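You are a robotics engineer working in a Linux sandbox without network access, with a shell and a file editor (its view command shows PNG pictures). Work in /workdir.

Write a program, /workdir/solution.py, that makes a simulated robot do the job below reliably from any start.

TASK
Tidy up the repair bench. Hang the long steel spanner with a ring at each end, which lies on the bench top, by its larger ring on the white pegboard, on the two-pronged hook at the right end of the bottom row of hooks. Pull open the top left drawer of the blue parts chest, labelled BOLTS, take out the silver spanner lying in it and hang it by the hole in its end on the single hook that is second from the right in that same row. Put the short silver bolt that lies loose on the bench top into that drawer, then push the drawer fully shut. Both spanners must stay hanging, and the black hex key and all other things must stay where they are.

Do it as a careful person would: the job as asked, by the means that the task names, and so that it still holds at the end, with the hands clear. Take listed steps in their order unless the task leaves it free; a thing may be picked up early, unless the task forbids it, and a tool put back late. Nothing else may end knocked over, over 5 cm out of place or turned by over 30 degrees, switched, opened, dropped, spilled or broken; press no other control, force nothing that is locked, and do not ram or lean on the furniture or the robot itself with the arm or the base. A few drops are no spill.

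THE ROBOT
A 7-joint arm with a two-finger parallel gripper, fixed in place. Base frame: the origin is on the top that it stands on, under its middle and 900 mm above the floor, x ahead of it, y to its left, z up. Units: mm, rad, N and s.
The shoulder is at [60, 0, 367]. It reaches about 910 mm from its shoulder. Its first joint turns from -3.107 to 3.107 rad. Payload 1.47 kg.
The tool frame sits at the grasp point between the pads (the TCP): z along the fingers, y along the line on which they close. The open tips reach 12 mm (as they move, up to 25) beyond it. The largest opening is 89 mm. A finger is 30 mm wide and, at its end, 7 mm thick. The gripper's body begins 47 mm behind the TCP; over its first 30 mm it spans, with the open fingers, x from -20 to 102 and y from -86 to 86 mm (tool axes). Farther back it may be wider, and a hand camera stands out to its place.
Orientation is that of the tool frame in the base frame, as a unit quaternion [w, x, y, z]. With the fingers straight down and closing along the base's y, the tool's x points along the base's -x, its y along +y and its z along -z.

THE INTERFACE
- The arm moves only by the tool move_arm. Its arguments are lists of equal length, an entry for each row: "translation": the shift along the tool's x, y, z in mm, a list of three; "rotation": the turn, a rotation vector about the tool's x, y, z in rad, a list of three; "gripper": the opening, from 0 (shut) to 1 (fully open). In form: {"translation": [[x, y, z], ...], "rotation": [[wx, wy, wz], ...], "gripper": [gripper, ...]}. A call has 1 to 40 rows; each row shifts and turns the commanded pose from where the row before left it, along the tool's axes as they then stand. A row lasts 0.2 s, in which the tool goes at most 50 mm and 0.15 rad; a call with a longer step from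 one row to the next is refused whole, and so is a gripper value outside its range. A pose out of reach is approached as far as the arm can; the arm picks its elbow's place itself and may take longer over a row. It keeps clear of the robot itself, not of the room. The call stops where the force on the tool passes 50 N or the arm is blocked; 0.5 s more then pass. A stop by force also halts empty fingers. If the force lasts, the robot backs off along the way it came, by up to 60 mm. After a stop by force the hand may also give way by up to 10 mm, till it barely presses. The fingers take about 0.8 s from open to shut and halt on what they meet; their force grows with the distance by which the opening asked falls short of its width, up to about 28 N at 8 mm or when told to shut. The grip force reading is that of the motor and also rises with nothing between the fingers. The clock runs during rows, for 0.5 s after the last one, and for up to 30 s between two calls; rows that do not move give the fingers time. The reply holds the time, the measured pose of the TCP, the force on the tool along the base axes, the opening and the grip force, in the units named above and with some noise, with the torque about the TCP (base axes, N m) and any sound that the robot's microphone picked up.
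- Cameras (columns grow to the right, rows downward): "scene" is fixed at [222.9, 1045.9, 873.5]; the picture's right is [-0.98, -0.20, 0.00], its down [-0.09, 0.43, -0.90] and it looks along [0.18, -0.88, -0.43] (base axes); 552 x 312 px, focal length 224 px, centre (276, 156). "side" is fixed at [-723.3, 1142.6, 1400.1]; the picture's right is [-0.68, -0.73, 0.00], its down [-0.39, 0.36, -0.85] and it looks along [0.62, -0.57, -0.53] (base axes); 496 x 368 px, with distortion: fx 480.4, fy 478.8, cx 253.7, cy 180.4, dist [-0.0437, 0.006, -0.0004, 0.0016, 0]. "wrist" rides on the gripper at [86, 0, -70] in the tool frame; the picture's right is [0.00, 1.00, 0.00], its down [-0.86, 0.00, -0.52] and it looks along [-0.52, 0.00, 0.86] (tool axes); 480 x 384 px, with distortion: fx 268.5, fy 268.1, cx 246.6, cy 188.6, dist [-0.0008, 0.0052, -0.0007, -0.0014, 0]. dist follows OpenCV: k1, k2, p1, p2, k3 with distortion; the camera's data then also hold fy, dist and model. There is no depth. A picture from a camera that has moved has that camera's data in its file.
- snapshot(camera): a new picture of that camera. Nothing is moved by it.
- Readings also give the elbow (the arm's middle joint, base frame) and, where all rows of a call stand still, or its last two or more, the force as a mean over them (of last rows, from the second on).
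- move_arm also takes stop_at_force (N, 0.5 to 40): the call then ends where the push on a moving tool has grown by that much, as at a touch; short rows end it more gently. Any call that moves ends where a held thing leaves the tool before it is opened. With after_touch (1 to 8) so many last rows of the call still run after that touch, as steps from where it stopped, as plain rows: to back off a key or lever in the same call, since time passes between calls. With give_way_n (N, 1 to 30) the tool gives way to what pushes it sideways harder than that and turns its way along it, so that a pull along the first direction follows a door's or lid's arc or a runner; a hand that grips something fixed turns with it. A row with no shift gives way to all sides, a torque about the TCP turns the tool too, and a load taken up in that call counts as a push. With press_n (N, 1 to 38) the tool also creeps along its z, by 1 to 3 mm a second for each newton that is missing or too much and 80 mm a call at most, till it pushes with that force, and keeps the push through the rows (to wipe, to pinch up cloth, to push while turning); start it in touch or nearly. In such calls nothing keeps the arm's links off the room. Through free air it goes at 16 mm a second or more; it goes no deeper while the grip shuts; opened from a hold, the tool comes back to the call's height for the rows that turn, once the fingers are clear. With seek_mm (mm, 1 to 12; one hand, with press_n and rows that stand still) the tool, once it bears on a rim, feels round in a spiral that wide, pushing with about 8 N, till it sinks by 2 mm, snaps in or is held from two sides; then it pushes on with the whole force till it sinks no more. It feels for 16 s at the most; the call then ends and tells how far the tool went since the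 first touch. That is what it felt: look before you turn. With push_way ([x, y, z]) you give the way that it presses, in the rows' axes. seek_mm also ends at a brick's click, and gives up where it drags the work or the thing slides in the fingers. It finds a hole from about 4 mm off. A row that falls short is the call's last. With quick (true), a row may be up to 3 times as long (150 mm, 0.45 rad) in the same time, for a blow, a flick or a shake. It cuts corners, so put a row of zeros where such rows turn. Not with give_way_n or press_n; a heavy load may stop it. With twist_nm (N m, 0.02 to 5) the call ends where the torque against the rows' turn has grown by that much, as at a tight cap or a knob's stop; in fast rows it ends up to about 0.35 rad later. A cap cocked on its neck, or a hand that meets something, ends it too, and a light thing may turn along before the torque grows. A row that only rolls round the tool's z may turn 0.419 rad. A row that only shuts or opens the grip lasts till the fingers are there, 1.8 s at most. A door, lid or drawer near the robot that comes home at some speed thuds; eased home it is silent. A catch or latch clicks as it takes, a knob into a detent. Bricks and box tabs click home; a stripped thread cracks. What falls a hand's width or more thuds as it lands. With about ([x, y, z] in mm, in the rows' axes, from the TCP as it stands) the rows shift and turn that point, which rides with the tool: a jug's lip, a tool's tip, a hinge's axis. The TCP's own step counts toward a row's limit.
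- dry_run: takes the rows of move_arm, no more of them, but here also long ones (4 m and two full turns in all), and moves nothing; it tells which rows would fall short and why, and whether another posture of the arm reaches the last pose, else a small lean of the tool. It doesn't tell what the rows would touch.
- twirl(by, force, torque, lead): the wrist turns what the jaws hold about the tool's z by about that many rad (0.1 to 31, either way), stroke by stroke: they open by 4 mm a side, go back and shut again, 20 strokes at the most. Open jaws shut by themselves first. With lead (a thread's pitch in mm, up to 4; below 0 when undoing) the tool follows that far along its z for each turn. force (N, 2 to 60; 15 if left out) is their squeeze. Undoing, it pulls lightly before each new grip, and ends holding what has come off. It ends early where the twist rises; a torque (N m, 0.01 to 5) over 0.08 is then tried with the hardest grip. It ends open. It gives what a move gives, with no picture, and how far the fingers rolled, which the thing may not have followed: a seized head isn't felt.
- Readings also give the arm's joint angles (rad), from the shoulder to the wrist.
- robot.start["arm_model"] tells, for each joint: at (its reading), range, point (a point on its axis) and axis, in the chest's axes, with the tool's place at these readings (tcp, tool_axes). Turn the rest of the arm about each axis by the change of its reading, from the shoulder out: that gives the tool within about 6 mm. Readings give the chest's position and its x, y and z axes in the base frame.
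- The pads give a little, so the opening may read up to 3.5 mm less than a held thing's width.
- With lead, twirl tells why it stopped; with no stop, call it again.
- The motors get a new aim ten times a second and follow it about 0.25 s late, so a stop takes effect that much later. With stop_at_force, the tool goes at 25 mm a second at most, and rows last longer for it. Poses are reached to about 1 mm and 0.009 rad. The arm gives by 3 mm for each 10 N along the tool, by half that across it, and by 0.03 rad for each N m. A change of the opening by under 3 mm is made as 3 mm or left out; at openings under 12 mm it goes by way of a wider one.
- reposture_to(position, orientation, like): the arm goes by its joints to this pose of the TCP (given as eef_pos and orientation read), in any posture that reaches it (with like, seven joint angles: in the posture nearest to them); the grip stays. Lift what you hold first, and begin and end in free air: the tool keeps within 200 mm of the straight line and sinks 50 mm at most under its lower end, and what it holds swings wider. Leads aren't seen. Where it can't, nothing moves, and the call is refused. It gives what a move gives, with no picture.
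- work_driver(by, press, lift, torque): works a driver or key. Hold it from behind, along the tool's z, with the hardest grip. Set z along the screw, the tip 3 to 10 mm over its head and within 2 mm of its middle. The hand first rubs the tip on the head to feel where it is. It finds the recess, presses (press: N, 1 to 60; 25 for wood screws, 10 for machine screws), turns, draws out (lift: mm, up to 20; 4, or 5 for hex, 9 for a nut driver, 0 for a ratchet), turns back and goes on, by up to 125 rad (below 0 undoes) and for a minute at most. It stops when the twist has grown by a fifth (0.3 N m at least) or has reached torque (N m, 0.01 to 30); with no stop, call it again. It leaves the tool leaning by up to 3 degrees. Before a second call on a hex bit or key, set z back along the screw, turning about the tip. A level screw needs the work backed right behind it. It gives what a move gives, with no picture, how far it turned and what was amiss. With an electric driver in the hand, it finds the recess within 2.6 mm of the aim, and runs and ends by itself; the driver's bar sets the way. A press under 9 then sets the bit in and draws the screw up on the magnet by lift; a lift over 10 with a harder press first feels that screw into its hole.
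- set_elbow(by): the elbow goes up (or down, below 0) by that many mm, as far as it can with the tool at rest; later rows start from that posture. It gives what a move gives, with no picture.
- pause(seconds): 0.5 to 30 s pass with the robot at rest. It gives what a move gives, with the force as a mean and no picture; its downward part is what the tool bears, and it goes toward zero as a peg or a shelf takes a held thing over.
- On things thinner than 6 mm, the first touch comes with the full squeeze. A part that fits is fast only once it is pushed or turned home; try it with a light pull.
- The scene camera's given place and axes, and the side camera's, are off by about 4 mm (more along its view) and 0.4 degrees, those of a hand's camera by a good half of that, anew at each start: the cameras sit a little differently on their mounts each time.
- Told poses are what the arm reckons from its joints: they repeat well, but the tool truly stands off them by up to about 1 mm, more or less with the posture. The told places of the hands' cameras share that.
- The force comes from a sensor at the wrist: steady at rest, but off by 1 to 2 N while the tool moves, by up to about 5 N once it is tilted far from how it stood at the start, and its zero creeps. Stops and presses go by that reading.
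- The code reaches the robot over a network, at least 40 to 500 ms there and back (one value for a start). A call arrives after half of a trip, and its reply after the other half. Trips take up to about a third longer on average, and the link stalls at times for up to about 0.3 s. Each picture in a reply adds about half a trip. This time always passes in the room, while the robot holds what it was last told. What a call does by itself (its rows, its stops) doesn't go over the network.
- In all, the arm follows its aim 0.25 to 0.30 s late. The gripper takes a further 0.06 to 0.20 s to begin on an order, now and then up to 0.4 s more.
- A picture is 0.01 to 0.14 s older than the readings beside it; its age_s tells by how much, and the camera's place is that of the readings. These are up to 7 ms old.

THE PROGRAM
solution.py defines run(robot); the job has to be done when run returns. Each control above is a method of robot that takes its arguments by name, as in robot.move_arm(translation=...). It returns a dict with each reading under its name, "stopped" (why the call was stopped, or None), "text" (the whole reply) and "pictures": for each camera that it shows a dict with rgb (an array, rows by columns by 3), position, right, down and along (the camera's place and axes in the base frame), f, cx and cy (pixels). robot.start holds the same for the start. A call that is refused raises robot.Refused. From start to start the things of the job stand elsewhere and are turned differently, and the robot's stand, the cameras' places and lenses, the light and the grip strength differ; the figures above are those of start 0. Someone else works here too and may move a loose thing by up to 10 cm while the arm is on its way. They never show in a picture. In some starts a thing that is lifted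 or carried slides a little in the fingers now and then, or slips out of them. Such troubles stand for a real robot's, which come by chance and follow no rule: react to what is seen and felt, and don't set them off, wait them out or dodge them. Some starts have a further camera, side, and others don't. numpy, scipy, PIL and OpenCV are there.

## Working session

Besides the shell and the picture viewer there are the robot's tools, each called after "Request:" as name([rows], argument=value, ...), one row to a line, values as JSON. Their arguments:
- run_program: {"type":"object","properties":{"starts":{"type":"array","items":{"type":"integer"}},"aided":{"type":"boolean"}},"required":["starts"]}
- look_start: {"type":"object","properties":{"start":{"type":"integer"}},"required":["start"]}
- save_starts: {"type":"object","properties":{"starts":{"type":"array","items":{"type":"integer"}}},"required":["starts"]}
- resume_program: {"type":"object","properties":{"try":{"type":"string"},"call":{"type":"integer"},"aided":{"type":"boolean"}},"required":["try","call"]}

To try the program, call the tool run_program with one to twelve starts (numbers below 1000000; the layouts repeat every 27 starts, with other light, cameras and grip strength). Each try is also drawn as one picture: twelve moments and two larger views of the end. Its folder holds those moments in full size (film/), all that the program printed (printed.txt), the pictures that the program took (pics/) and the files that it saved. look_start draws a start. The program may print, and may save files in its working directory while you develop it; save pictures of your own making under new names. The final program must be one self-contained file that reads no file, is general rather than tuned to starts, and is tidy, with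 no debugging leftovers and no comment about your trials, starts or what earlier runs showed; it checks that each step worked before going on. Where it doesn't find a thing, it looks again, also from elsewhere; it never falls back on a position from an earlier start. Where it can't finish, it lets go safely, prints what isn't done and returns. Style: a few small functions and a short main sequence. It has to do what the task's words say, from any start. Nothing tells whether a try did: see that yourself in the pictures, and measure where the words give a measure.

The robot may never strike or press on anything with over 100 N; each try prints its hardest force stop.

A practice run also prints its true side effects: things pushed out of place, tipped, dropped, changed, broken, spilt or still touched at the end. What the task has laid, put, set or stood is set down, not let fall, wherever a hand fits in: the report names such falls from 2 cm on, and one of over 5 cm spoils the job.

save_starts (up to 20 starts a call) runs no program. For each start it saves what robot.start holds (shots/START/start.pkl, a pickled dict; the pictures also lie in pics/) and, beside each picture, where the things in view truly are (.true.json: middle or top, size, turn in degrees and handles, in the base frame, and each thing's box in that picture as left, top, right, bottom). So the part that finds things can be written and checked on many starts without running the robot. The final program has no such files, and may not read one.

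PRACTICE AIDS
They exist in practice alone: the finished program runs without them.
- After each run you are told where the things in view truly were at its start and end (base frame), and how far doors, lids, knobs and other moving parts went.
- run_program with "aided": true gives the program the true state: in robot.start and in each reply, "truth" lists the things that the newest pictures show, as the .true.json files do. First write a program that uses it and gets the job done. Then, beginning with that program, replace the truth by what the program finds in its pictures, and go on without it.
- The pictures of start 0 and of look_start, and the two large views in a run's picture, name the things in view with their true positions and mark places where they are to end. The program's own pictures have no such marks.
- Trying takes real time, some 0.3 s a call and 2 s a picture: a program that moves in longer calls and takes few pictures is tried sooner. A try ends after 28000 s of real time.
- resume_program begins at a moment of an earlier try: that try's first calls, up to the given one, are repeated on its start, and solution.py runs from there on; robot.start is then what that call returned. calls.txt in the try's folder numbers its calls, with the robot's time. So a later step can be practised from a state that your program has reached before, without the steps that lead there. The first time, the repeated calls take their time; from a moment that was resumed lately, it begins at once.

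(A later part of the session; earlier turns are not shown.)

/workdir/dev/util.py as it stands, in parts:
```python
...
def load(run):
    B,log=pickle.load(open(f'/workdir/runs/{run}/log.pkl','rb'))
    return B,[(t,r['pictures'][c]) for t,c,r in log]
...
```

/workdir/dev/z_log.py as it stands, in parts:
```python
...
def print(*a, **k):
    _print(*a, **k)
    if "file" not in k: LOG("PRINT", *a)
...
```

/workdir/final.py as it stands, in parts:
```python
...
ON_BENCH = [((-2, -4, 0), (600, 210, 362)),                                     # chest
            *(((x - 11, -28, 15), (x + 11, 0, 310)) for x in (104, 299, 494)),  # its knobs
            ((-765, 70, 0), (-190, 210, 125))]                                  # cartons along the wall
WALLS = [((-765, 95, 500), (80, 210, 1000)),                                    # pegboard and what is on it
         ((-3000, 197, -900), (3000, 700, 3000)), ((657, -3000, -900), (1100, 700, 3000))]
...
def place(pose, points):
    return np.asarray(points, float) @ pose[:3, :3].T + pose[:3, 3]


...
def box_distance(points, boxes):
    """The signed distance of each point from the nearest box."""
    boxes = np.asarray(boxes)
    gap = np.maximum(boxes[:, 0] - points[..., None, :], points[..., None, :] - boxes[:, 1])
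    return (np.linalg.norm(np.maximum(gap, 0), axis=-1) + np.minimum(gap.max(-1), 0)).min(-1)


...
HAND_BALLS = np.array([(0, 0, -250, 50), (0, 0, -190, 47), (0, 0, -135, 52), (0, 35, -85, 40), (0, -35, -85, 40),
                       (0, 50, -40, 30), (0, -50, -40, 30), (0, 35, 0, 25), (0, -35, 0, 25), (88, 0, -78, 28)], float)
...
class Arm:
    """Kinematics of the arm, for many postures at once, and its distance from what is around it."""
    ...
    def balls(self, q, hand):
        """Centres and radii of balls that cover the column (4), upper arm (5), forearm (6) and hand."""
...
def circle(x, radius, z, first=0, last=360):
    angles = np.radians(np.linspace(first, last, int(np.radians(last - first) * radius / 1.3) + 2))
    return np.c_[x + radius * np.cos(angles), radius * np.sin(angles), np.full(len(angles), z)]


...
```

```bash
cd /workdir; cat dev/sf.py; python dev/sf.py 3 5 029_start119:47,49,53,57,62,55
```

```text
"""sf.py cols scale run:fit ... -> whole pictures with outlines (append ! for none)"""
import sys,pickle,cv2,numpy as np
cols,s=int(sys.argv[1]),float(sys.argv[2]); tiles=[]; C={}
for a in sys.argv[3:]:
    run,ks=a.split(':')
    if run not in C: C[run]=pickle.load(open(f'/workdir/runs/{run}/log.pkl','rb'))
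    for k in ks.split(','):
        who,sc,vs=C[run]['fits'][int(k.rstrip('!'))]; rgb,uv=vs[-1]
        im=cv2.resize(np.ascontiguousarray(rgb[:,:,::-1]),(int(480*s),int(384*s)),interpolation=cv2.INTER_CUBIC)
        if '!' not in k:
            for p in uv.mean(1): cv2.circle(im,tuple(np.int32((p+.5)*s)),0,(0,255,0),-1)
        cv2.putText(im,f'{run} #{k} {sc:.2f}',(2,12),0,.4,(0,255,255)); tiles.append(im)
while len(tiles)%cols: tiles.append(tiles[0]*0)
cv2.imwrite('/workdir/v/a.png',np.vstack([np.hstack(tiles[i:i+cols]) for i in range(0,len(tiles),cols)]))
```

View /workdir/v/a.png

```text
read_image /workdir/v/a.png failed: ret.returncode=1, ret.stderr=b'convert: the picture is 7200x3840 pixels; each side may be at most 4096\n'
```

```bash
cd /workdir; cat > dev/sc.py <<'E'
"""sc.py cols half scale run:fit,... -> crops round the fitted outline (append ! for none)"""
import sys,pickle,cv2,numpy as np
cols,h,s=int(sys.argv[1]),int(sys.argv[2]),float(sys.argv[3]); tiles=[]; C={}
for a in sys.argv[4:]:
    run,ks=a.split(':')
    if run not in C: C[run]=pickle.load(open(f'/workdir/runs/{run}/log.pkl','rb'))
    for k in ks.split(','):
        who,sc,vs=C[run]['fits'][int(k.rstrip('!'))]; rgb,uv=vs[-1]
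        c=np.int32(uv.reshape(-1,2).mean(0)); pad=cv2.copyMakeBorder(np.ascontiguousarray(rgb[:,:,::-1]),h,h,h,h,0)
        im=cv2.resize(pad[c[1]:c[1]+2*h,c[0]:c[0]+2*h],None,fx=s,fy=s,interpolation=cv2.INTER_CUBIC)
        if '!' not in k:
            for p in uv.mean(1): cv2.circle(im,tuple(np.int32((p-c+h+.5)*s)),1,(0,255,0),-1)
        cv2.putText(im,f'{run[-3:]} #{k} {sc:.2f}',(2,12),0,.4,(0,255,255)); tiles.append(im)
while len(tiles)%cols: tiles.append(tiles[0]*0)
cv2.imwrite('/workdir/v/a.png',np.vstack([np.hstack(tiles[i:i+cols]) for i in range(0,len(tiles),cols)]))
E
python dev/sc.py 4 45 3.4 '029_start119:47,49,53,62,47!,49!,53!,62!'
```

```text
(no output)
```

View /workdir/v/a.png

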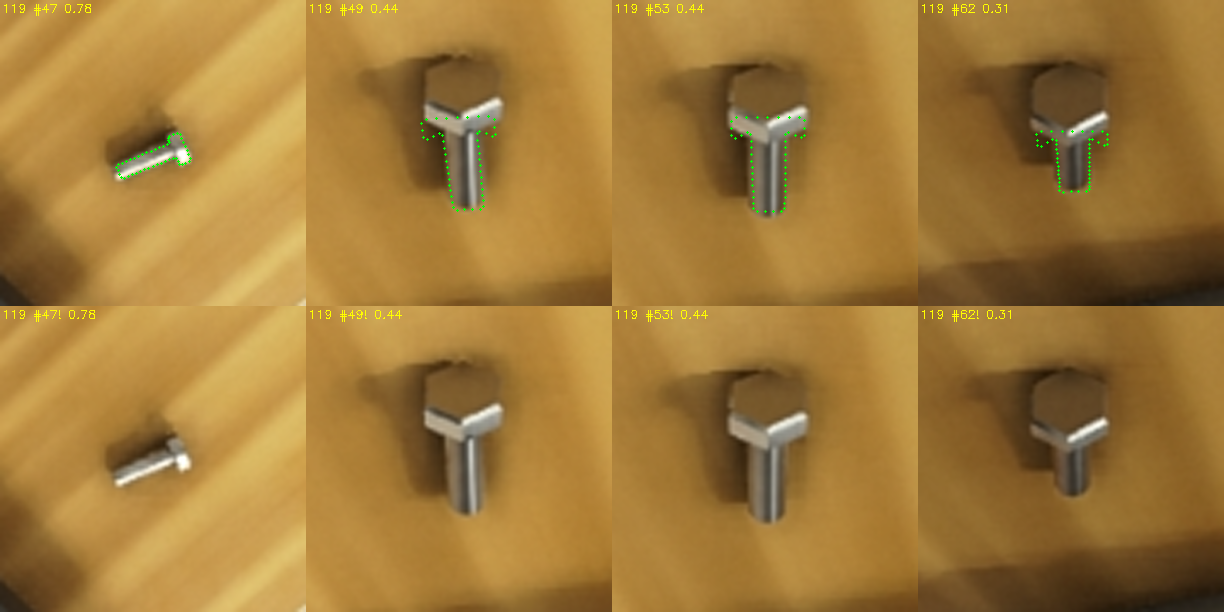

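```bash
cd /workdir; grep -h "truth axle bolt" runs/*/dbg.txt | sed 's/.*\[//; s/\]//' | awk '{z=$3; if (z>270) z-=280; printf "%s tilt %s\n", (z<16? sprintf("%.0f", z) : "air"), $5}' | sort | uniq -c | sort -k4 -n | head -70; python - <<'E'
import json,glob
f=glob.glob('/workdir/shots/0/pics/*wrist.true.json')+glob.glob('/workdir/shots/0/pics/*scene.true.json')
for x in f:
    d=json.load(open(x)); d=d if isinstance(d,list) else d.get('things',d)
    print([t for t in d if 'bolt' in t['name'] and 'drawer' not in t['name']])
E
```

```text
     17 10 tilt 0
    418 7 tilt 0
   1060 9 tilt 0
   1219 8 tilt 0
      1 7 tilt 60
      3 6 tilt 60
     14 4 tilt 119
     15 6 tilt 119
      6 4 tilt 167
     63 3 tilt 167
[{'name': 'axle bolt', 'centre': [369.0, 429.0, 9.0], 'size': [41.0, 20.0, 18.0], 'yaw': 95.0, 'tilt': 0, 'foot_top_z': [0.0, 18.0], 'box': [457, 33, 480, 43]}]
[{'name': 'axle bolt', 'centre': [369.0, 429.0, 9.0], 'size': [41.0, 20.0, 18.0], 'yaw': 95.0, 'tilt': 0, 'foot_top_z': [0.0, 18.0]}]
```

```bash
cd /workdir; cat dev/sheet.py; ls runs/028_start122/pics/*wrist.png | wc -l; sed -n 125,188p runs/028_start122/calls.txt | awk '{printf "%s:%s:%s ", $1, $2, substr($4,1,4)}'; python dev/sheet.py 028_start122 4 0.8 'list(range(22,34))'
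```

```text
"""sheet.py run cols scale pic-indices(from the sorted list of wrist pictures; python expr)"""
import sys,glob,cv2,numpy as np,os
fs=sorted(glob.glob(f'/workdir/runs/{sys.argv[1]}/pics/*wrist.png')); cols,s=int(sys.argv[2]),float(sys.argv[3]); tiles=[]
for k in eval(sys.argv[4]):
    im=cv2.resize(cv2.imread(fs[k]),None,fx=s,fy=s,interpolation=cv2.INTER_AREA if s<1 else cv2.INTER_CUBIC)
    cv2.putText(im,f'{k%len(fs)} {os.path.basename(fs[k])[:3]}',(2,14),0,.5,(0,255,255),2); tiles.append(im)
while len(tiles)%cols: tiles.append(tiles[0]*0)
cv2.imwrite('/workdir/v/a.png',np.vstack([np.hstack(tiles[i:i+cols]) for i in range(0,len(tiles),cols)])); print(len(fs))
31
125:367.4:move 126:368.9:move 127:372.5:move 128:374.0:move 129:374.3:snap 130:378.3:move 131:380.4:move 132:382.6:move 133:384.5:repo 134:384.9:snap 135:392.1:repo 136:393.8:repo 137:395.5:repo 138:395.9:snap 139:398.0:move 140:403.0:move 141:403.3:snap 142:405.8:move 143:409.1:move 144:410.3:move 145:411.9:move 146:414.3:move 147:420.5:move 148:423.4:repo 149:425.5:move 150:427.6:move 151:427.9:snap 152:434.8:repo 153:436.6:repo 154:437.0:snap 155:439.7:move 156:444.6:move 157:444.9:snap 158:447.3:move 159:450.9:move 160:452.1:move 161:453.6:move 162:460.0:move 163:471.2:move 164:473.9:move 165:475.7:repo 166:477.5:repo 167:479.5:repo 168:485.5:move 169:488.6:move 170:490.1:move 171:496.3:move 172:500.2:move 173:503.4:move 174:505.3:move 175:505.7:snap 176:508.2:repo 177:510.3:move 178:511.6:move 179:511.9:snap 180:514.6:move 181:519.7:move 182:521.4:move 183:526.9:move 184:531.1:move 185:532.5:move 186:537.6:move 187:539.3:move 188:539.7:snap Traceback (most recent call last):
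  File "/workdir/dev/sheet.py", line 5, in <module>
    im=cv2.resize(cv2.imread(fs[k]),None,fx=s,fy=s,interpolation=cv2.INTER_AREA if s<1 else cv2.INTER_CUBIC)
                             ~~^^^
IndexError: list index out of range
```

View /workdir/v/a.png

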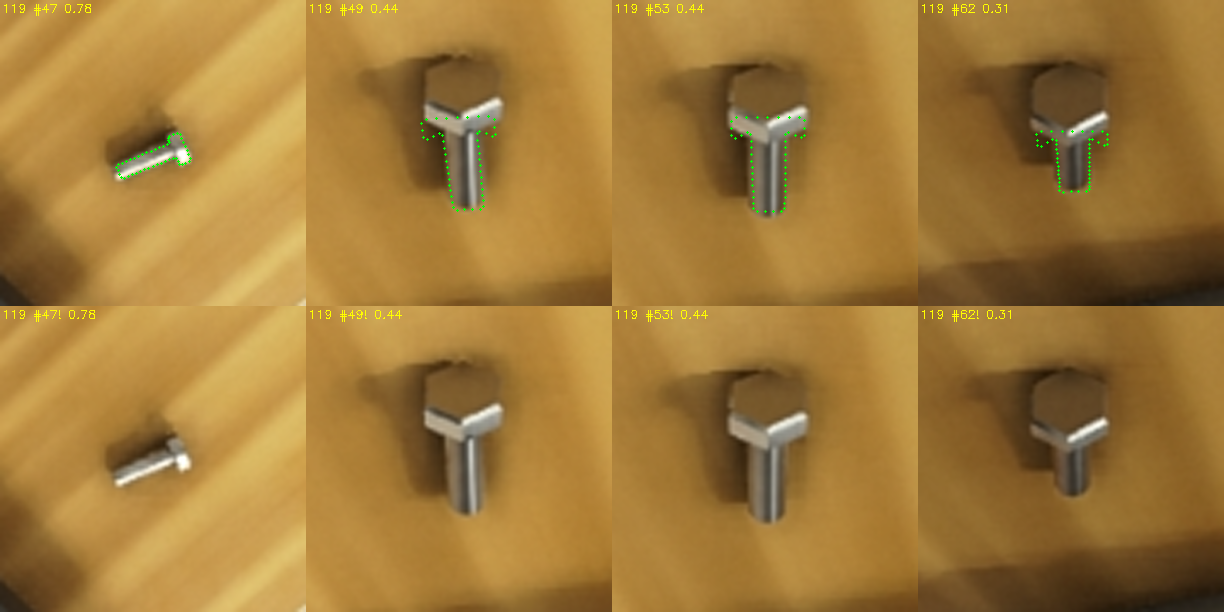

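```bash
cd /workdir; python dev/sheet.py 028_start122 3 1.0 'list(range(21,29))'
```

```text
31
```

View /workdir/v/a.png

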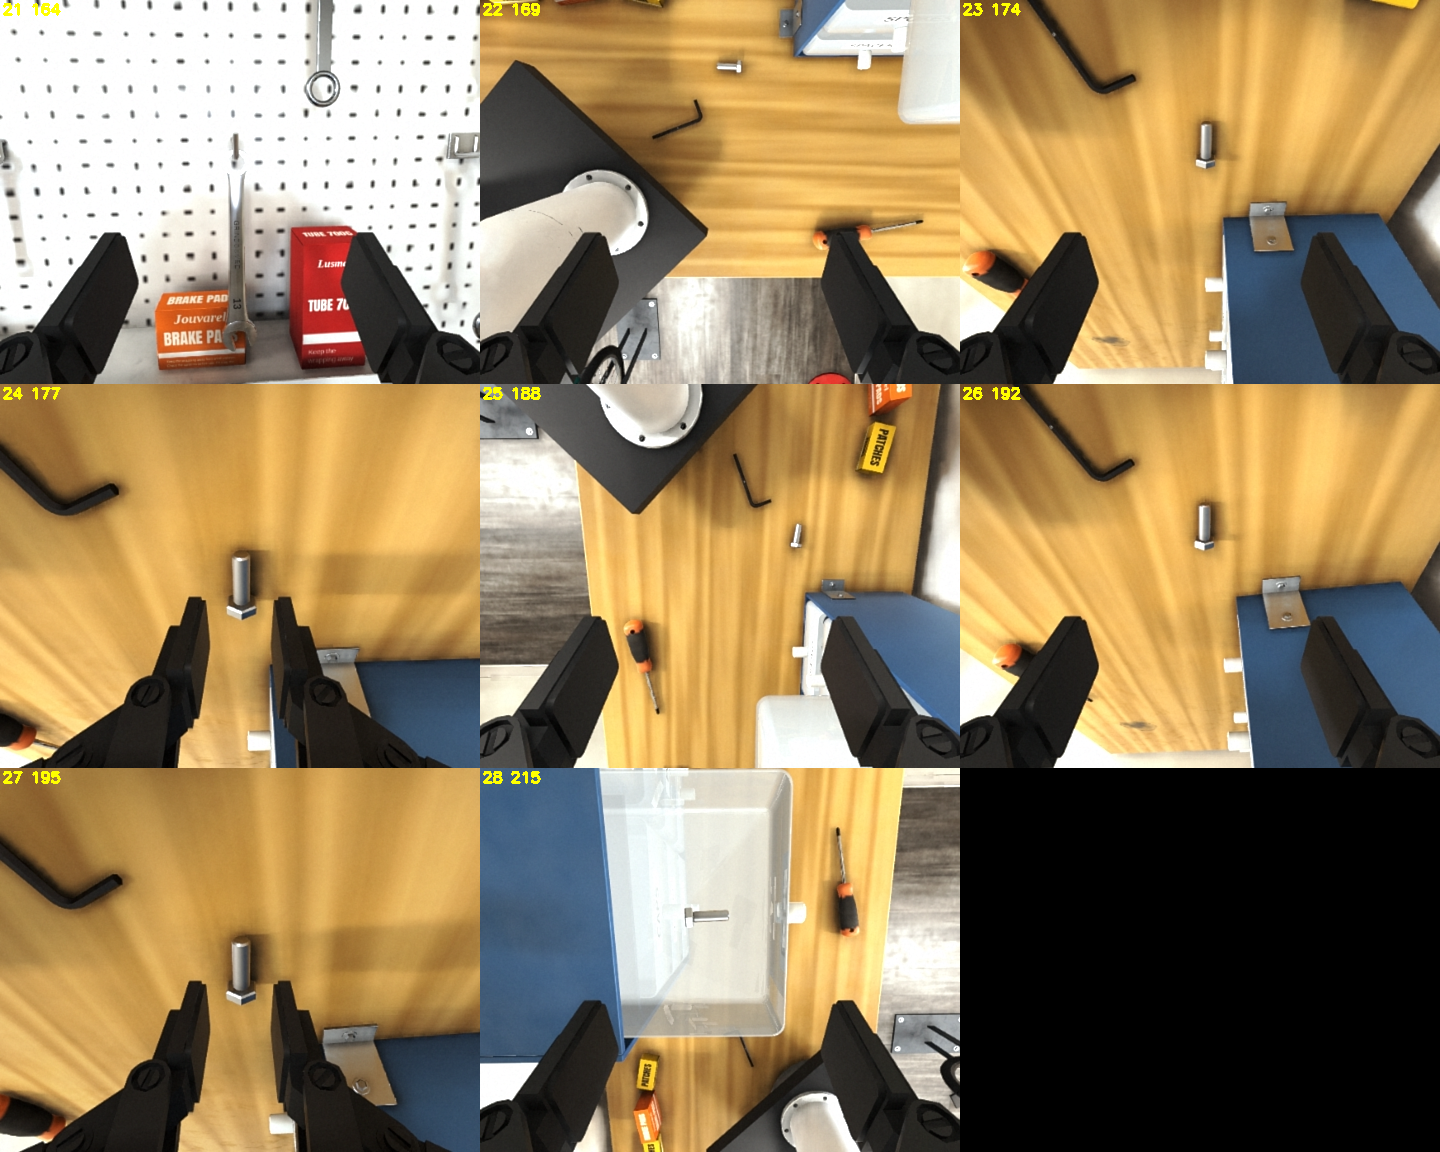

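```bash
cd /workdir; cat > dev/wall.py <<'E'
import sys,pickle,glob,numpy as np
sys.path.insert(0,'/workdir'); import final as F
np.set_printoptions(precision=1,suppress=True,linewidth=200)
lim=float(sys.argv[2])
for d in sorted(glob.glob(f'/workdir/runs/{sys.argv[1]}/log.pkl')):
    S=pickle.load(open(d,'rb')); arm=F.Arm(S['start']); out=[]
    for n,name,who,k,r,org,dr,th,held in S['calls'][3:]:
        q=np.array(r['joint angles'])[None]; c,rad=arm.balls(q,F.HAND_BALLS[:3]); c=F.place(np.linalg.inv(org),c[0])
        for nm,b in (('east',F.WALLS[2]),('north',F.WALLS[1]),('peg',F.WALLS[0]),('chest',F.ON_BENCH[0])):
            g=F.box_distance(c[4:],[b])-rad[4:]
            if g.min()<lim: out.append(f'{n}:{who.split("<")[-1]}:{nm}:{g.min():.0f}(b{g.argmin()+4})')
    print(d.split('/')[-2], 'base',F.place(np.linalg.inv(org),(0,0,0)), *out[:14])
E
python dev/wall.py '029_start124' 70; python dev/wall.py '02[0179]_*' 22
```

```text
029_start124 base [ 419.8 -229.8   -0.4] 55:go:east:69(b7) 62:thread:peg:36(b17) 63:lower_onto_hook:peg:36(b17) 64:release:peg:36(b17) 88:travel:east:68(b7) 89:travel:east:69(b7) 94:go:chest:61(b17) 95:touch:east:66(b8) 95:touch:chest:38(b17) 96:touch:east:69(b8) 96:touch:chest:36(b17) 97:straddle:east:68(b8) 97:straddle:chest:34(b17) 98:pick_up:chest:40(b17)
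020_start49 base [-329.4 -281.3   -1. ] 158:go:peg:18(b17) 159:touch:peg:17(b17) 160:touch:peg:17(b17) 161:release:peg:18(b17) 164:go:peg:17(b17) 166:take_deeply:peg:17(b17) 167:take_deeply:peg:18(b17) 168:close_on:peg:18(b17)
020_start50 base [ 420.3 -227.1   -0.3] 190:go:peg:14(b13) 191:touch:peg:12(b13) 192:touch:peg:11(b13) 193:release:peg:11(b13) 199:go:peg:20(b17) 201:take_deeply:peg:18(b17) 203:close_on:peg:21(b17)
020_start53 base [-329.7 -282.    -1.5] 78:go:peg:18(b17) 79:touch:peg:19(b17) 80:touch:peg:17(b17) 123:go:peg:19(b17) 125:take_deeply:peg:17(b17) 126:take_deeply:peg:16(b17) 127:close_on:peg:16(b17)
020_start54 base [ 420.9 -226.3   -1.1] 115:go:peg:17(b17) 116:touch:peg:17(b17) 117:touch:peg:19(b17) 118:release:peg:19(b17) 121:go:peg:20(b17) 123:take_deeply:peg:19(b17) 124:take_deeply:peg:21(b17) 125:close_on:peg:21(b17)
020_start55 base [-328.3 -282.3   -0.9] 124:go:peg:17(b17) 125:touch:peg:17(b17) 126:touch:peg:17(b17) 127:release:peg:17(b17) 130:go:peg:18(b17) 132:take_deeply:peg:16(b17) 133:take_deeply:peg:18(b17) 134:close_on:peg:18(b17) 162:travel:chest:16(b17) 164:straddle:chest:16(b17) 165:go:chest:14(b17) 167:touch:chest:14(b17) 168:touch:chest:13(b17) 169:straddle:chest:13(b17)
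020_start56 base [-530.3 -179.9   -0.6] 104:go:peg:17(b17) 105:touch:peg:18(b17) 106:touch:peg:18(b17) 107:release:peg:18(b17) 110:go:peg:17(b17) 112:take_deeply:peg:19(b17) 113:take_deeply:peg:18(b17) 114:close_on:peg:18(b17)
020_start57 base [ 419.4 -229.8   -1.3] 108:go:peg:19(b17) 109:touch:peg:18(b17) 110:touch:peg:18(b17) 111:release:peg:18(b17) 118:go:peg:19(b17) 120:take_deeply:peg:17(b17) 121:take_deeply:peg:21(b17) 122:close_on:peg:21(b17)
020_start58 base [-327.6 -285.6   -0.8] 80:go:peg:19(b17) 81:touch:peg:18(b17) 82:touch:peg:17(b17) 83:release:peg:17(b17) 88:go:peg:18(b17) 90:take_deeply:peg:18(b17) 91:take_deeply:peg:17(b17) 92:close_on:peg:17(b17)
020_start59 base [ 420.5 -227.8   -0.6] 102:go:peg:19(b17) 103:touch:peg:18(b13) 104:touch:peg:18(b13) 105:release:peg:18(b13) 108:go:peg:19(b17) 110:take_deeply:peg:19(b17) 111:take_deeply:peg:21(b17) 112:close_on:peg:21(b17)
020_start60 base [ 420.7 -226.3   -0. ] 137:go:peg:19(b17) 138:touch:peg:18(b17) 139:touch:peg:17(b17) 140:release:peg:17(b17) 150:go:peg:19(b17) 152:take_deeply:peg:16(b17) 153:take_deeply:peg:18(b17) 154:close_on:peg:18(b17)
021_start108 base [ 421.4 -224.1   -0.9] 99:go:peg:12(b13) 100:touch:peg:9(b13) 101:touch:peg:10(b13) 102:release:peg:10(b13) 108:go:east:19(b8) 108:go:peg:22(b17) 110:take_deeply:peg:19(b17) 111:take_deeply:peg:21(b17) 112:close_on:peg:20(b17)
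021_start109 base [-327.2 -289.    -1.7] 112:go:peg:18(b17) 113:touch:peg:18(b17) 114:touch:peg:19(b17) 115:release:peg:19(b17) 120:go:peg:19(b17) 122:take_deeply:peg:18(b17) 123:take_deeply:peg:20(b17) 152:go:peg:19(b17) 154:take_deeply:peg:17(b17) 155:take_deeply:peg:18(b17) 156:close_on:peg:18(b17)
021_start110 base [-531.1 -181.4   -0.8] 92:go:peg:18(b17) 93:touch:peg:17(b17) 94:touch:peg:19(b17) 95:release:peg:19(b17) 98:go:peg:18(b17) 100:take_deeply:peg:16(b17) 101:take_deeply:peg:18(b17) 102:close_on:peg:16(b17)
021_start111 base [ 421.5 -227.5   -1.9] 99:go:peg:18(b17) 100:touch:peg:19(b17) 101:touch:peg:18(b17) 102:release:peg:18(b17) 109:go:peg:20(b17) 111:take_deeply:peg:19(b17) 112:take_deeply:peg:21(b17) 113:close_on:peg:21(b17)
021_start112 base [-329.1 -282.7   -1.8] 212:go:peg:20(b17) 213:touch:peg:18(b17) 214:touch:peg:18(b17) 215:release:peg:17(b17) 220:go:peg:18(b17) 222:take_deeply:peg:18(b17) 223:take_deeply:peg:17(b17) 224:close_on:peg:16(b17)
021_start113 base [ 422.4 -223.8   -1.1] 99:go:peg:13(b13) 100:touch:peg:12(b13) 101:touch:peg:12(b13) 102:release:peg:12(b13) 108:go:east:22(b8) 108:go:peg:20(b17) 110:take_deeply:peg:18(b17) 112:close_on:peg:21(b17)
021_start114 base [ 420.  -228.2   -1.1] 77:touch:chest:13(b8) 78:touch:chest:14(b8) 79:straddle:chest:14(b8) 98:go:peg:11(b13) 99:touch:peg:10(b13) 100:touch:peg:10(b13) 101:release:peg:10(b13) 107:go:east:20(b8) 107:go:peg:21(b17) 109:take_deeply:peg:19(b17) 111:close_on:peg:22(b17)
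021_start115 base [ 420.3 -229.4   -0.9] 138:go:peg:11(b13) 139:touch:peg:9(b13) 140:touch:peg:9(b13) 141:release:peg:9(b13) 147:go:east:20(b8) 147:go:peg:19(b17) 149:take_deeply:peg:18(b17) 150:take_deeply:peg:19(b17) 151:close_on:peg:20(b17)
021_start116 base [ 422.6 -225.5   -1. ] 99:go:peg:12(b13) 100:touch:peg:9(b13) 101:touch:peg:10(b13) 102:release:peg:12(b13) 108:go:peg:21(b17) 110:take_deeply:peg:17(b17) 112:close_on:peg:22(b17)
021_start117 base [-329.1 -282.9   -1.8] 108:go:peg:17(b17) 109:touch:peg:18(b17) 110:touch:peg:18(b17) 111:release:peg:18(b17) 114:go:peg:18(b17) 116:take_deeply:peg:18(b17) 117:take_deeply:peg:18(b17) 118:close_on:peg:18(b17)
027_start109 base [-328.6 -283.2   -0.9] 109:go:peg:19(b17) 110:touch:peg:18(b17) 111:touch:peg:18(b17) 112:release:peg:18(b17) 118:go:peg:18(b17) 120:take_deeply:peg:16(b17) 121:take_deeply:peg:18(b17) 122:close_on:peg:18(b17)
027_start201 base [-330.1 -281.4   -0.1] 266:go:peg:20(b17) 267:go:peg:20(b17) 268:touch:peg:18(b17) 269:touch:peg:17(b17) 270:release:peg:17(b17) 273:go:peg:19(b17) 275:take_deeply:peg:16(b17) 276:take_deeply:peg:18(b17) 277:close_on:peg:18(b17)
027_start202 base [ 419.6 -227.5    0.6] 115:go:peg:19(b17) 116:touch:peg:17(b17) 117:touch:peg:17(b17) 118:release:peg:18(b17) 121:go:east:19(b8) 121:go:peg:20(b17) 123:take_deeply:peg:16(b17) 124:take_deeply:peg:19(b17) 125:close_on:peg:20(b17)
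027_start207 base [ 422.2 -226.5   -0.6] 97:go:peg:18(b17) 98:touch:peg:18(b17) 99:touch:peg:17(b17) 100:release:peg:17(b17) 106:go:peg:19(b17) 108:take_deeply:peg:18(b17) 109:take_deeply:peg:20(b17) 110:close_on:peg:20(b17)
027_start215 base [-329.9 -282.4   -1.1] 110:go:peg:17(b17) 111:touch:peg:18(b17) 112:touch:peg:18(b17) 113:release:peg:18(b17) 116:go:peg:19(b17) 118:take_deeply:peg:17(b17) 119:take_deeply:peg:18(b17) 120:close_on:peg:18(b17)
029_start119 base [-331.7 -279.4   -0.8] 96:go:peg:17(b17) 97:touch:peg:18(b17) 98:touch:peg:17(b17) 99:release:peg:17(b17) 105:go:peg:17(b17) 107:take_deeply:peg:19(b17) 108:take_deeply:peg:17(b17) 109:close_on:peg:17(b17)
029_start122 base [-328.9 -283.4   -1.4] 96:go:peg:19(b17) 97:touch:peg:16(b17) 98:touch:peg:17(b17) 99:release:peg:18(b17) 105:go:peg:17(b17) 107:take_deeply:peg:18(b17) 108:take_deeply:peg:18(b17) 109:close_on:peg:18(b17)
029_start124 base [ 419.8 -229.8   -0.4] 116:go:peg:19(b17) 117:touch:peg:18(b17) 118:touch:peg:18(b17) 119:release:peg:18(b17) 126:go:peg:21(b17) 128:take_deeply:peg:17(b17) 129:take_deeply:peg:20(b17) 130:close_on:peg:20(b17)
```

```bash
cd /workdir; cat > solution.py <<'E'
def run(robot):
    r = robot.pause(seconds=1)
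    print(r["joint angles"], r["eef_pos"], r["elbow"])
E
sed -n 30,255p runs/028_start124/calls.txt | awk '{printf "%s:%s:%s ", $1, $2, substr($4,1,1)}'
```

```text
30:104.6:r 31:105.0:s 32:107.5:m 33:112.3:m 34:112.6:s 35:115.2:m 36:118.2:m 37:119.4:m 38:121.0:m 39:125.2:m 40:126.4:m 41:129.1:m 42:130.3:m 43:139.1:m 44:142.1:m 45:144.5:m 46:144.8:s 47:147.5:m 48:150.9:m 49:152.3:m 50:155.4:m 51:156.6:m 52:160.6:m 53:162.6:m 54:162.8:s 55:175.7:r 56:176.0:s 57:178.7:m 58:183.4:m 59:183.7:s 60:186.4:m 61:189.5:m 62:190.7:m 63:192.1:m 64:195.7:m 65:196.9:m 66:199.8:m 67:201.2:m 68:209.9:m 69:212.7:m 70:215.2:m 71:215.4:s 72:218.1:m 73:221.6:m 74:223.2:m 75:225.2:m 76:234.8:m 77:238.7:m 78:240.5:m 79:240.7:s 80:248.0:r 81:248.2:s 82:261.0:r 83:262.6:r 84:262.9:s 85:265.6:m 86:270.4:m 87:270.6:s 88:273.3:m 89:276.3:m 90:277.5:m 91:278.9:m 92:282.3:m 93:283.5:m 94:286.0:m 95:287.4:m 96:296.1:m 97:298.6:r 98:301.0:m 99:301.3:s 100:304.1:m 101:307.5:m 102:308.9:m 103:311.9:m 104:315.8:r 105:317.4:r 106:319.1:r 107:320.6:r 108:322.3:r 109:324.3:m 110:325.9:r 111:327.6:r 112:331.4:m 113:331.7:s 114:334.9:m 115:335.1:s 116:340.1:m 117:340.4:s 118:347.0:m 119:348.1:m 120:351.1:m 121:357.9:m 122:361.1:m 123:362.5:m 124:365.9:m 125:367.2:m 126:367.5:s 127:370.4:r 128:372.2:r 129:375.2:m 130:378.2:m 131:379.4:m 132:379.7:s 133:383.2:m 134:388.2:m 135:389.8:m 136:395.3:m 137:399.5:m 138:401.1:m 139:406.1:m 140:407.7:m 141:408.0:s 142:412.6:m 143:415.6:m 144:418.6:m 145:421.6:m 146:421.9:s 147:426.7:m 148:428.5:r 149:430.5:m 150:432.2:r 151:432.5:s 152:434.4:m 153:439.2:m 154:441.3:m 155:444.3:m 156:445.5:m 157:451.5:m 158:452.7:m 159:458.9:m 160:461.4:r 161:463.4:m 162:465.1:r 163:466.8:r 164:468.7:m 165:468.9:s 166:479.0:m 167:479.3:s 168:481.8:m 169:486.6:m 170:486.8:s 171:489.4:m 172:492.2:m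 173:493.4:m 174:494.8:m 175:499.6:m 176:500.8:m 177:503.4:m 178:504.6:m 179:514.2:m 180:517.2:r 181:519.1:r 182:521.2:r 183:523.9:m 184:524.1:s 185:526.6:m 186:530.0:m 187:531.4:m 188:534.4:m 189:540.4:r 190:542.2:r 191:545.9:m 192:546.2:s 193:549.0:m 194:549.2:s 195:554.4:m 196:554.6:s 197:559.8:m 198:561.0:m 199:563.9:m 200:572.7:m 201:576.3:m 202:578.7:m 203:580.1:m 204:583.5:m 205:584.9:m 206:585.1:s 207:589.3:m 208:591.0:r 209:591.2:s 210:596.5:r 211:596.7:s 212:598.8:m 213:603.7:m 214:604.0:s 215:606.3:m 216:609.5:m 217:610.6:m 218:612.1:m 219:613.9:m 220:618.9:m 221:621.4:r 222:623.2:m 223:623.5:s 224:627.0:m 225:627.2:s 226:631.8:m 227:632.0:s 228:635.6:r 229:637.6:m 230:639.6:m 231:641.2:r 232:641.5:s 233:645.5:m 234:647.7:m 235:648.0:s 236:651.5:m 237:653.1:r 238:655.1:m 239:655.4:s 240:659.3:r 241:661.2:m 242:661.5:s 243:664.9:m 244:666.6:r 245:668.3:r 246:669.9:r 247:670.2:s 248:674.0:r 249:675.7:r 250:676.0:s 251:679.3:r 252:681.1:r 253:681.4:s 254:685.1:r 255:687.1:m 
```

Request:
resume_program(try="028_start124", call=150)

```text
start 124: the program ran to its end; ended at 434 s after 1 calls; force stops 0; side effects: none; picture: runs/030_start124/film.png
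truly, at the start (base frame, mm): 19 mm ring spanner middle [450.0, -29.0, 3.0], turned 180.0 degrees; bottom right pegboard hook top [382.0, -371.0, 723.0], turned -180.0 degrees; bolts drawer middle [315.0, -310.0, 297.0], slid to 0.0 (shut 0.0, open 120.0); spanner middle [314.0, -285.0, 284.0], turned -180.0 degrees; bottom third pegboard hook top [636.0, -378.0, 723.0], turned -180.0 degrees; axle bolt middle [631.0, 47.0, 9.0], turned -91.0 degrees; bolts drawer top [315.0, -290.0, 278.0], turned -180.0 degrees
truly, at the end (base frame, mm): 19 mm ring spanner middle [371.0, -369.0, 633.0], turned -2.0 degrees; bottom right pegboard hook top [382.0, -371.0, 723.0], turned -180.0 degrees; bolts drawer middle [315.0, -190.0, 297.0], slid to 120.0 (shut 0.0, open 120.0); spanner middle [314.0, -165.0, 284.0], turned -180.0 degrees; bottom third pegboard hook top [636.0, -378.0, 723.0], turned -180.0 degrees; axle bolt middle [631.0, 47.0, 9.0], turned -91.0 degrees; bolts drawer top [315.0, -170.0, 278.0], turned -180.0 degrees; caps drawer middle [315.0, -310.0, 207.0], slid to 0.0 (shut 0.0, open 120.0); axle nut middle [120.0, -280.0, 284.0], turned -89.0 degrees; nuts drawer middle [120.0, -310.0, 297.0], slid to 0.0 (shut 0.0, open 120.0); axle nut middle [70.0, -280.0, 284.0], turned -104.0 degrees; links drawer middle [120.0, -310.0, 207.0], slid to 0.0 (shut 0.0, open 120.0); spokes drawer middle [315.0, -310.0, 117.0], slid to 0.0 (shut 0.0, open 120.0); inner tube box middle [550.0, -379.0, 588.0], turned -180.0 degrees; pads drawer middle [120.0, -310.0, 117.0], slid to 0.0 (shut 0.0, open 120.0); brake pads box middle [670.0, -379.0, 558.0], turned -180.0 degrees
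truly, parts that move: bolts drawer slides from 0 (shut) to 120 (open) mm: 0 at the start, 0 to 120 on the way, 120 at the end; caps drawer slides from 0 (shut) to 120 (open) mm: 0 at the start, 0 to 0 on the way, 0 at the end; spokes drawer slides from 0 (shut) to 120 (open) mm: 0 at the start, 0 to 0 on the way, 0 at the end; spacers drawer slides from 0 (shut) to 120 (open) mm: 0 at the start, 0 to 0 on the way, 0 at the end; nuts drawer slides from 0 (shut) to 120 (open) mm: 0 at the start, 0 to 0 on the way, 0 at the end; pads drawer slides from 0 (shut) to 120 (open) mm: 0 at the start, 0 to 0 on the way, 0 at the end; bearings drawer slides from 0 (shut) to 120 (open) mm: 0 at the start, 0 to 0 on the way, 0 at the end; links drawer slides from 0 (shut) to 120 (open) mm: 0 at the start, 0 to 0 on the way, 0 at the end
[0.688, -0.993, -0.787, 2.21, -0.59, 1.672, -0.826] [327.8, -173.1, 427.4] [-90.0, -172.0, 558.0]
```

Request:
resume_program(try="028_start124", call=210)

```text
start 124: the program ran to its end; ended at 599 s after 1 calls; force stops 0; side effects: none; picture: runs/031_start124/film.png
truly, at the start (base frame, mm): 19 mm ring spanner middle [450.0, -29.0, 3.0], turned 180.0 degrees; bottom right pegboard hook top [382.0, -371.0, 723.0], turned -180.0 degrees; bolts drawer middle [315.0, -310.0, 297.0], slid to 0.0 (shut 0.0, open 120.0); spanner middle [314.0, -285.0, 284.0], turned -180.0 degrees; bottom third pegboard hook top [636.0, -378.0, 723.0], turned -180.0 degrees; axle bolt middle [631.0, 47.0, 9.0], turned -91.0 degrees; bolts drawer top [315.0, -290.0, 278.0], turned -180.0 degrees
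truly, at the end (base frame, mm): 19 mm ring spanner middle [371.0, -369.0, 633.0], turned -2.0 degrees; bottom right pegboard hook top [382.0, -371.0, 723.0], turned -180.0 degrees; bolts drawer middle [315.0, -190.0, 297.0], slid to 120.0 (shut 0.0, open 120.0); spanner middle [635.0, -360.0, 642.0], turned 127.0 degrees; bottom third pegboard hook top [636.0, -378.0, 723.0], turned -180.0 degrees; axle bolt middle [631.0, 47.0, 9.0], turned -91.0 degrees; bolts drawer top [315.0, -170.0, 278.0], turned -180.0 degrees; hex key middle [620.0, -130.0, 3.0], turned -160.0 degrees; cross screwdriver middle [270.0, 70.0, 15.0], turned -170.0 degrees; shop rag middle [976.0, -9.0, 1.0], its own corners [[1000.0, 134.0, 1.0], [997.0, 133.0, 3.0], [1063.0, -118.0, 3.0], [1065.0, -119.0, 1.0]], 58% lying open; patches box middle [662.0, -327.0, 13.0], turned 168.0 degrees; brake pads box middle [758.0, -327.0, 30.0], turned -171.0 degrees
truly, parts that move: bolts drawer slides from 0 (shut) to 120 (open) mm: 0 at the start, 0 to 120 on the way, 120 at the end; caps drawer slides from 0 (shut) to 120 (open) mm: 0 at the start, 0 to 0 on the way, 0 at the end; nuts drawer slides from 0 (shut) to 120 (open) mm: 0 at the start, 0 to 0 on the way, 0 at the end; links drawer slides from 0 (shut) to 120 (open) mm: 0 at the start, 0 to 0 on the way, 0 at the end; spokes drawer slides from 0 (shut) to 120 (open) mm: 0 at the start, 0 to 0 on the way, 0 at the end; pads drawer slides from 0 (shut) to 120 (open) mm: 0 at the start, 0 to 0 on the way, 0 at the end; spacers drawer slides from 0 (shut) to 120 (open) mm: 0 at the start, 0 to 0 on the way, 0 at the end; bearings drawer slides from 0 (shut) to 120 (open) mm: 0 at the start, 0 to 0 on the way, 0 at the end
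[0.541, 0.627, -0.538, 1.789, 0.41, 0.841, 1.396] [630.0, 41.5, 155.9] [252.1, 84.0, 578.1]
```

Request:
resume_program(try="028_start124", call=344)

```text
start 124: the program ran to its end; ended at 886 s after 1 calls; force stops 0; side effects: loose bolt tipped; loose bolt was dropped, not set down; picture: runs/032_start124/film.png
truly, at the start (base frame, mm): 19 mm ring spanner middle [450.0, -29.0, 3.0], turned 180.0 degrees; bottom right pegboard hook top [382.0, -371.0, 723.0], turned -180.0 degrees; bolts drawer middle [315.0, -310.0, 297.0], slid to 0.0 (shut 0.0, open 120.0); spanner middle [314.0, -285.0, 284.0], turned -180.0 degrees; bottom third pegboard hook top [636.0, -378.0, 723.0], turned -180.0 degrees; axle bolt middle [631.0, 47.0, 9.0], turned -91.0 degrees; bolts drawer top [315.0, -290.0, 278.0], turned -180.0 degrees
truly, at the end (base frame, mm): 19 mm ring spanner middle [371.0, -369.0, 633.0], turned -2.0 degrees; bottom right pegboard hook top [382.0, -371.0, 723.0], turned -180.0 degrees; bolts drawer middle [315.0, -190.0, 297.0], slid to 120.0 (shut 0.0, open 120.0); spanner middle [635.0, -360.0, 642.0], turned 127.0 degrees; bottom third pegboard hook top [636.0, -378.0, 723.0], turned -180.0 degrees; axle bolt middle [535.0, -168.0, 6.0], turned -67.0 degrees; bolts drawer top [315.0, -170.0, 278.0], turned -180.0 degrees; cross screwdriver middle [270.0, 70.0, 15.0], turned -170.0 degrees; hex key middle [620.0, -130.0, 3.0], turned -160.0 degrees; caps drawer middle [315.0, -310.0, 207.0], slid to 0.0 (shut 0.0, open 120.0); spokes drawer middle [315.0, -310.0, 117.0], slid to 0.0 (shut 0.0, open 120.0); stem spacer middle [365.0, -280.0, 16.0], turned -105.0 degrees
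truly, parts that move: bolts drawer slides from 0 (shut) to 120 (open) mm: 0 at the start, 0 to 120 on the way, 120 at the end; caps drawer slides from 0 (shut) to 120 (open) mm: 0 at the start, 0 to 0 on the way, 0 at the end; spokes drawer slides from 0 (shut) to 120 (open) mm: 0 at the start, 0 to 0 on the way, 0 at the end; spacers drawer slides from 0 (shut) to 120 (open) mm: 0 at the start, 0 to 0 on the way, 0 at the end; nuts drawer slides from 0 (shut) to 120 (open) mm: 0 at the start, 0 to 0 on the way, 0 at the end; links drawer slides from 0 (shut) to 120 (open) mm: 0 at the start, 0 to 0 on the way, 0 at the end; pads drawer slides from 0 (shut) to 120 (open) mm: 0 at the start, 0 to 0 on the way, 0 at the end; bearings drawer slides from 0 (shut) to 120 (open) mm: 0 at the start, 0 to 0 on the way, 0 at the end
[-0.038, -0.319, 0.304, 2.546, -0.309, 0.747, 1.258] [452.6, 57.4, 285.9] [15.9, 17.1, 661.0]
```

Request:
resume_program(try="028_start124", call=455)

```text
start 124: the program ran to its end; ended at 1118 s after 1 calls; force stops 0; side effects: loose bolt tipped; loose bolt was dropped, not set down; picture: runs/033_start124/film.png
truly, at the start (base frame, mm): 19 mm ring spanner middle [450.0, -29.0, 3.0], turned 180.0 degrees; bottom right pegboard hook top [382.0, -371.0, 723.0], turned -180.0 degrees; bolts drawer middle [315.0, -310.0, 297.0], slid to 0.0 (shut 0.0, open 120.0); spanner middle [314.0, -285.0, 284.0], turned -180.0 degrees; bottom third pegboard hook top [636.0, -378.0, 723.0], turned -180.0 degrees; axle bolt middle [631.0, 47.0, 9.0], turned -91.0 degrees; bolts drawer top [315.0, -290.0, 278.0], turned -180.0 degrees
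truly, at the end (base frame, mm): 19 mm ring spanner middle [371.0, -369.0, 633.0], turned -2.0 degrees; bottom right pegboard hook top [382.0, -371.0, 723.0], turned -180.0 degrees; bolts drawer middle [315.0, -190.0, 297.0], slid to 120.0 (shut 0.0, open 120.0); spanner middle [635.0, -360.0, 642.0], turned 127.0 degrees; bottom third pegboard hook top [636.0, -378.0, 723.0], turned -180.0 degrees; axle bolt middle [535.0, -168.0, 6.0], turned -67.0 degrees; nuts drawer middle [120.0, -310.0, 297.0], slid to 0.0 (shut 0.0, open 120.0); links drawer middle [120.0, -310.0, 207.0], slid to 0.0 (shut 0.0, open 120.0); caps drawer middle [315.0, -310.0, 207.0], slid to 0.0 (shut 0.0, open 120.0); cross screwdriver middle [270.0, 70.0, 15.0], turned -170.0 degrees; pads drawer middle [120.0, -310.0, 117.0], slid to 0.0 (shut 0.0, open 120.0); spokes drawer middle [315.0, -310.0, 117.0], slid to 0.0 (shut 0.0, open 120.0); washers drawer middle [-75.0, -310.0, 297.0], slid to 0.0 (shut 0.0, open 120.0); cables drawer middle [-75.0, -310.0, 207.0], slid to 0.0 (shut 0.0, open 120.0); bearings drawer middle [120.0, -310.0, 28.0], slid to 0.0 (shut 0.0, open 120.0); spacers drawer middle [315.0, -310.0, 28.0], slid to 0.0 (shut 0.0, open 120.0)
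truly, parts that move: bolts drawer slides from 0 (shut) to 120 (open) mm: 0 at the start, 0 to 120 on the way, 120 at the end; caps drawer slides from 0 (shut) to 120 (open) mm: 0 at the start, 0 to 0 on the way, 0 at the end; spokes drawer slides from 0 (shut) to 120 (open) mm: 0 at the start, 0 to 0 on the way, 0 at the end; spacers drawer slides from 0 (shut) to 120 (open) mm: 0 at the start, 0 to 0 on the way, 0 at the end; nuts drawer slides from 0 (shut) to 120 (open) mm: 0 at the start, 0 to 0 on the way, 0 at the end; links drawer slides from 0 (shut) to 120 (open) mm: 0 at the start, 0 to 0 on the way, 0 at the end; pads drawer slides from 0 (shut) to 120 (open) mm: 0 at the start, 0 to 0 on the way, 0 at the end; cables drawer slides from 0 (shut) to 120 (open) mm: 0 at the start, 0 to 0 on the way, 0 at the end
[0.374, -1.208, 0.026, 2.826, -0.298, 1.665, 1.906] [210.0, -20.5, 339.1] [-178.1, -92.0, 519.9]
```

Request:
resume_program(try="028_start124", call=457)

```text
start 124: the program ran to its end; ended at 1122 s after 1 calls; force stops 0; side effects: loose bolt tipped; loose bolt was dropped, not set down; picture: runs/034_start124/film.png
truly, at the start (base frame, mm): 19 mm ring spanner middle [450.0, -29.0, 3.0], turned 180.0 degrees; bottom right pegboard hook top [382.0, -371.0, 723.0], turned -180.0 degrees; bolts drawer middle [315.0, -310.0, 297.0], slid to 0.0 (shut 0.0, open 120.0); spanner middle [314.0, -285.0, 284.0], turned -180.0 degrees; bottom third pegboard hook top [636.0, -378.0, 723.0], turned -180.0 degrees; axle bolt middle [631.0, 47.0, 9.0], turned -91.0 degrees; bolts drawer top [315.0, -290.0, 278.0], turned -180.0 degrees
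truly, at the end (base frame, mm): 19 mm ring spanner middle [371.0, -369.0, 633.0], turned -2.0 degrees; bottom right pegboard hook top [382.0, -371.0, 723.0], turned -180.0 degrees; bolts drawer middle [315.0, -190.0, 297.0], slid to 120.0 (shut 0.0, open 120.0); spanner middle [635.0, -360.0, 642.0], turned 127.0 degrees; bottom third pegboard hook top [636.0, -378.0, 723.0], turned -180.0 degrees; axle bolt middle [535.0, -168.0, 6.0], turned -67.0 degrees; bolts drawer top [315.0, -170.0, 278.0], turned -180.0 degrees; nuts drawer middle [120.0, -310.0, 297.0], slid to 0.0 (shut 0.0, open 120.0); caps drawer middle [315.0, -310.0, 207.0], slid to 0.0 (shut 0.0, open 120.0); links drawer middle [120.0, -310.0, 207.0], slid to 0.0 (shut 0.0, open 120.0); cross screwdriver middle [270.0, 70.0, 15.0], turned -170.0 degrees; spokes drawer middle [315.0, -310.0, 117.0], slid to 0.0 (shut 0.0, open 120.0); pads drawer middle [120.0, -310.0, 117.0], slid to 0.0 (shut 0.0, open 120.0); washers drawer middle [-75.0, -310.0, 297.0], slid to 0.0 (shut 0.0, open 120.0); spacers drawer middle [315.0, -310.0, 28.0], slid to 0.0 (shut 0.0, open 120.0); cables drawer middle [-75.0, -310.0, 207.0], slid to 0.0 (shut 0.0, open 120.0)
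truly, parts that move: bolts drawer slides from 0 (shut) to 120 (open) mm: 0 at the start, 0 to 120 on the way, 120 at the end; nuts drawer slides from 0 (shut) to 120 (open) mm: 0 at the start, 0 to 0 on the way, 0 at the end; links drawer slides from 0 (shut) to 120 (open) mm: 0 at the start, 0 to 0 on the way, 0 at the end; caps drawer slides from 0 (shut) to 120 (open) mm: 0 at the start, 0 to 0 on the way, 0 at the end; pads drawer slides from 0 (shut) to 120 (open) mm: 0 at the start, 0 to 0 on the way, 0 at the end; spokes drawer slides from 0 (shut) to 120 (open) mm: 0 at the start, 0 to 0 on the way, 0 at the end; washers drawer slides from 0 (shut) to 120 (open) mm: 0 at the start, 0 to 0 on the way, 0 at the end; cables drawer slides from 0 (shut) to 120 (open) mm: 0 at the start, 0 to 0 on the way, 0 at the end
[0.251, -1.154, 0.094, 2.817, -0.246, 1.587, 1.808] [223.0, -17.3, 338.2] [-180.0, -57.0, 533.0]
```

```bash
cd /workdir; python - <<'E'
import json,glob,numpy as np
np.set_printoptions(precision=2,suppress=True)
for f in sorted(glob.glob('runs/028_start124/pics/*wrist.json'))[-9:]:
    d=json.load(open(f)); p=np.array(d['position']); print(f[-14:], (420-p[0], -230-p[1], p[2]), d['along'], d['down'])
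E
```

```text
491_wrist.json (np.float64(-134.39999999999998), np.float64(-149.2), np.float64(479.6)) [-0.198, -0.0022, -0.9802] [-0.9802, -0.0044, 0.198]
494_wrist.json (np.float64(-72.19999999999999), np.float64(-247.0), np.float64(380.2)) [-0.1399, 0.1385, -0.9804] [-0.6948, 0.6917, 0.1969]
498_wrist.json (np.float64(-47.39999999999998), np.float64(-57.30000000000001), np.float64(380.1)) [0.1337, 0.1375, -0.9814] [0.6946, 0.6933, 0.1919]
503_wrist.json (np.float64(-421.5), np.float64(-128.2), np.float64(479.6)) [-0.1977, -0.0027, -0.9803] [-0.9803, -0.0016, 0.1977]
515_wrist.json (np.float64(202.2), np.float64(-154.0), np.float64(428.0)) [-0.0307, 0.19, -0.9813] [-0.0294, 0.9812, 0.1908]
517_wrist.json (np.float64(105.39999999999998), np.float64(-62.80000000000001), np.float64(538.3)) [0.0016, 0.1942, -0.981] [-0.0003, 0.981, 0.1941]
519_wrist.json (np.float64(104.80000000000001), np.float64(-32.80000000000001), np.float64(567.9)) [0.0018, 0.1945, -0.9809] [0.0, 0.9809, 0.1945]
525_wrist.json (np.float64(103.30000000000001), np.float64(-327.8), np.float64(380.3)) [0.0001, -0.9458, -0.3249] [0.0, -0.3249, 0.9458]
535_wrist.json (np.float64(104.39999999999998), np.float64(-208.9), np.float64(378.0)) [0.0001, -0.9487, -0.3162] [0.0026, -0.3162, 0.9487]
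```

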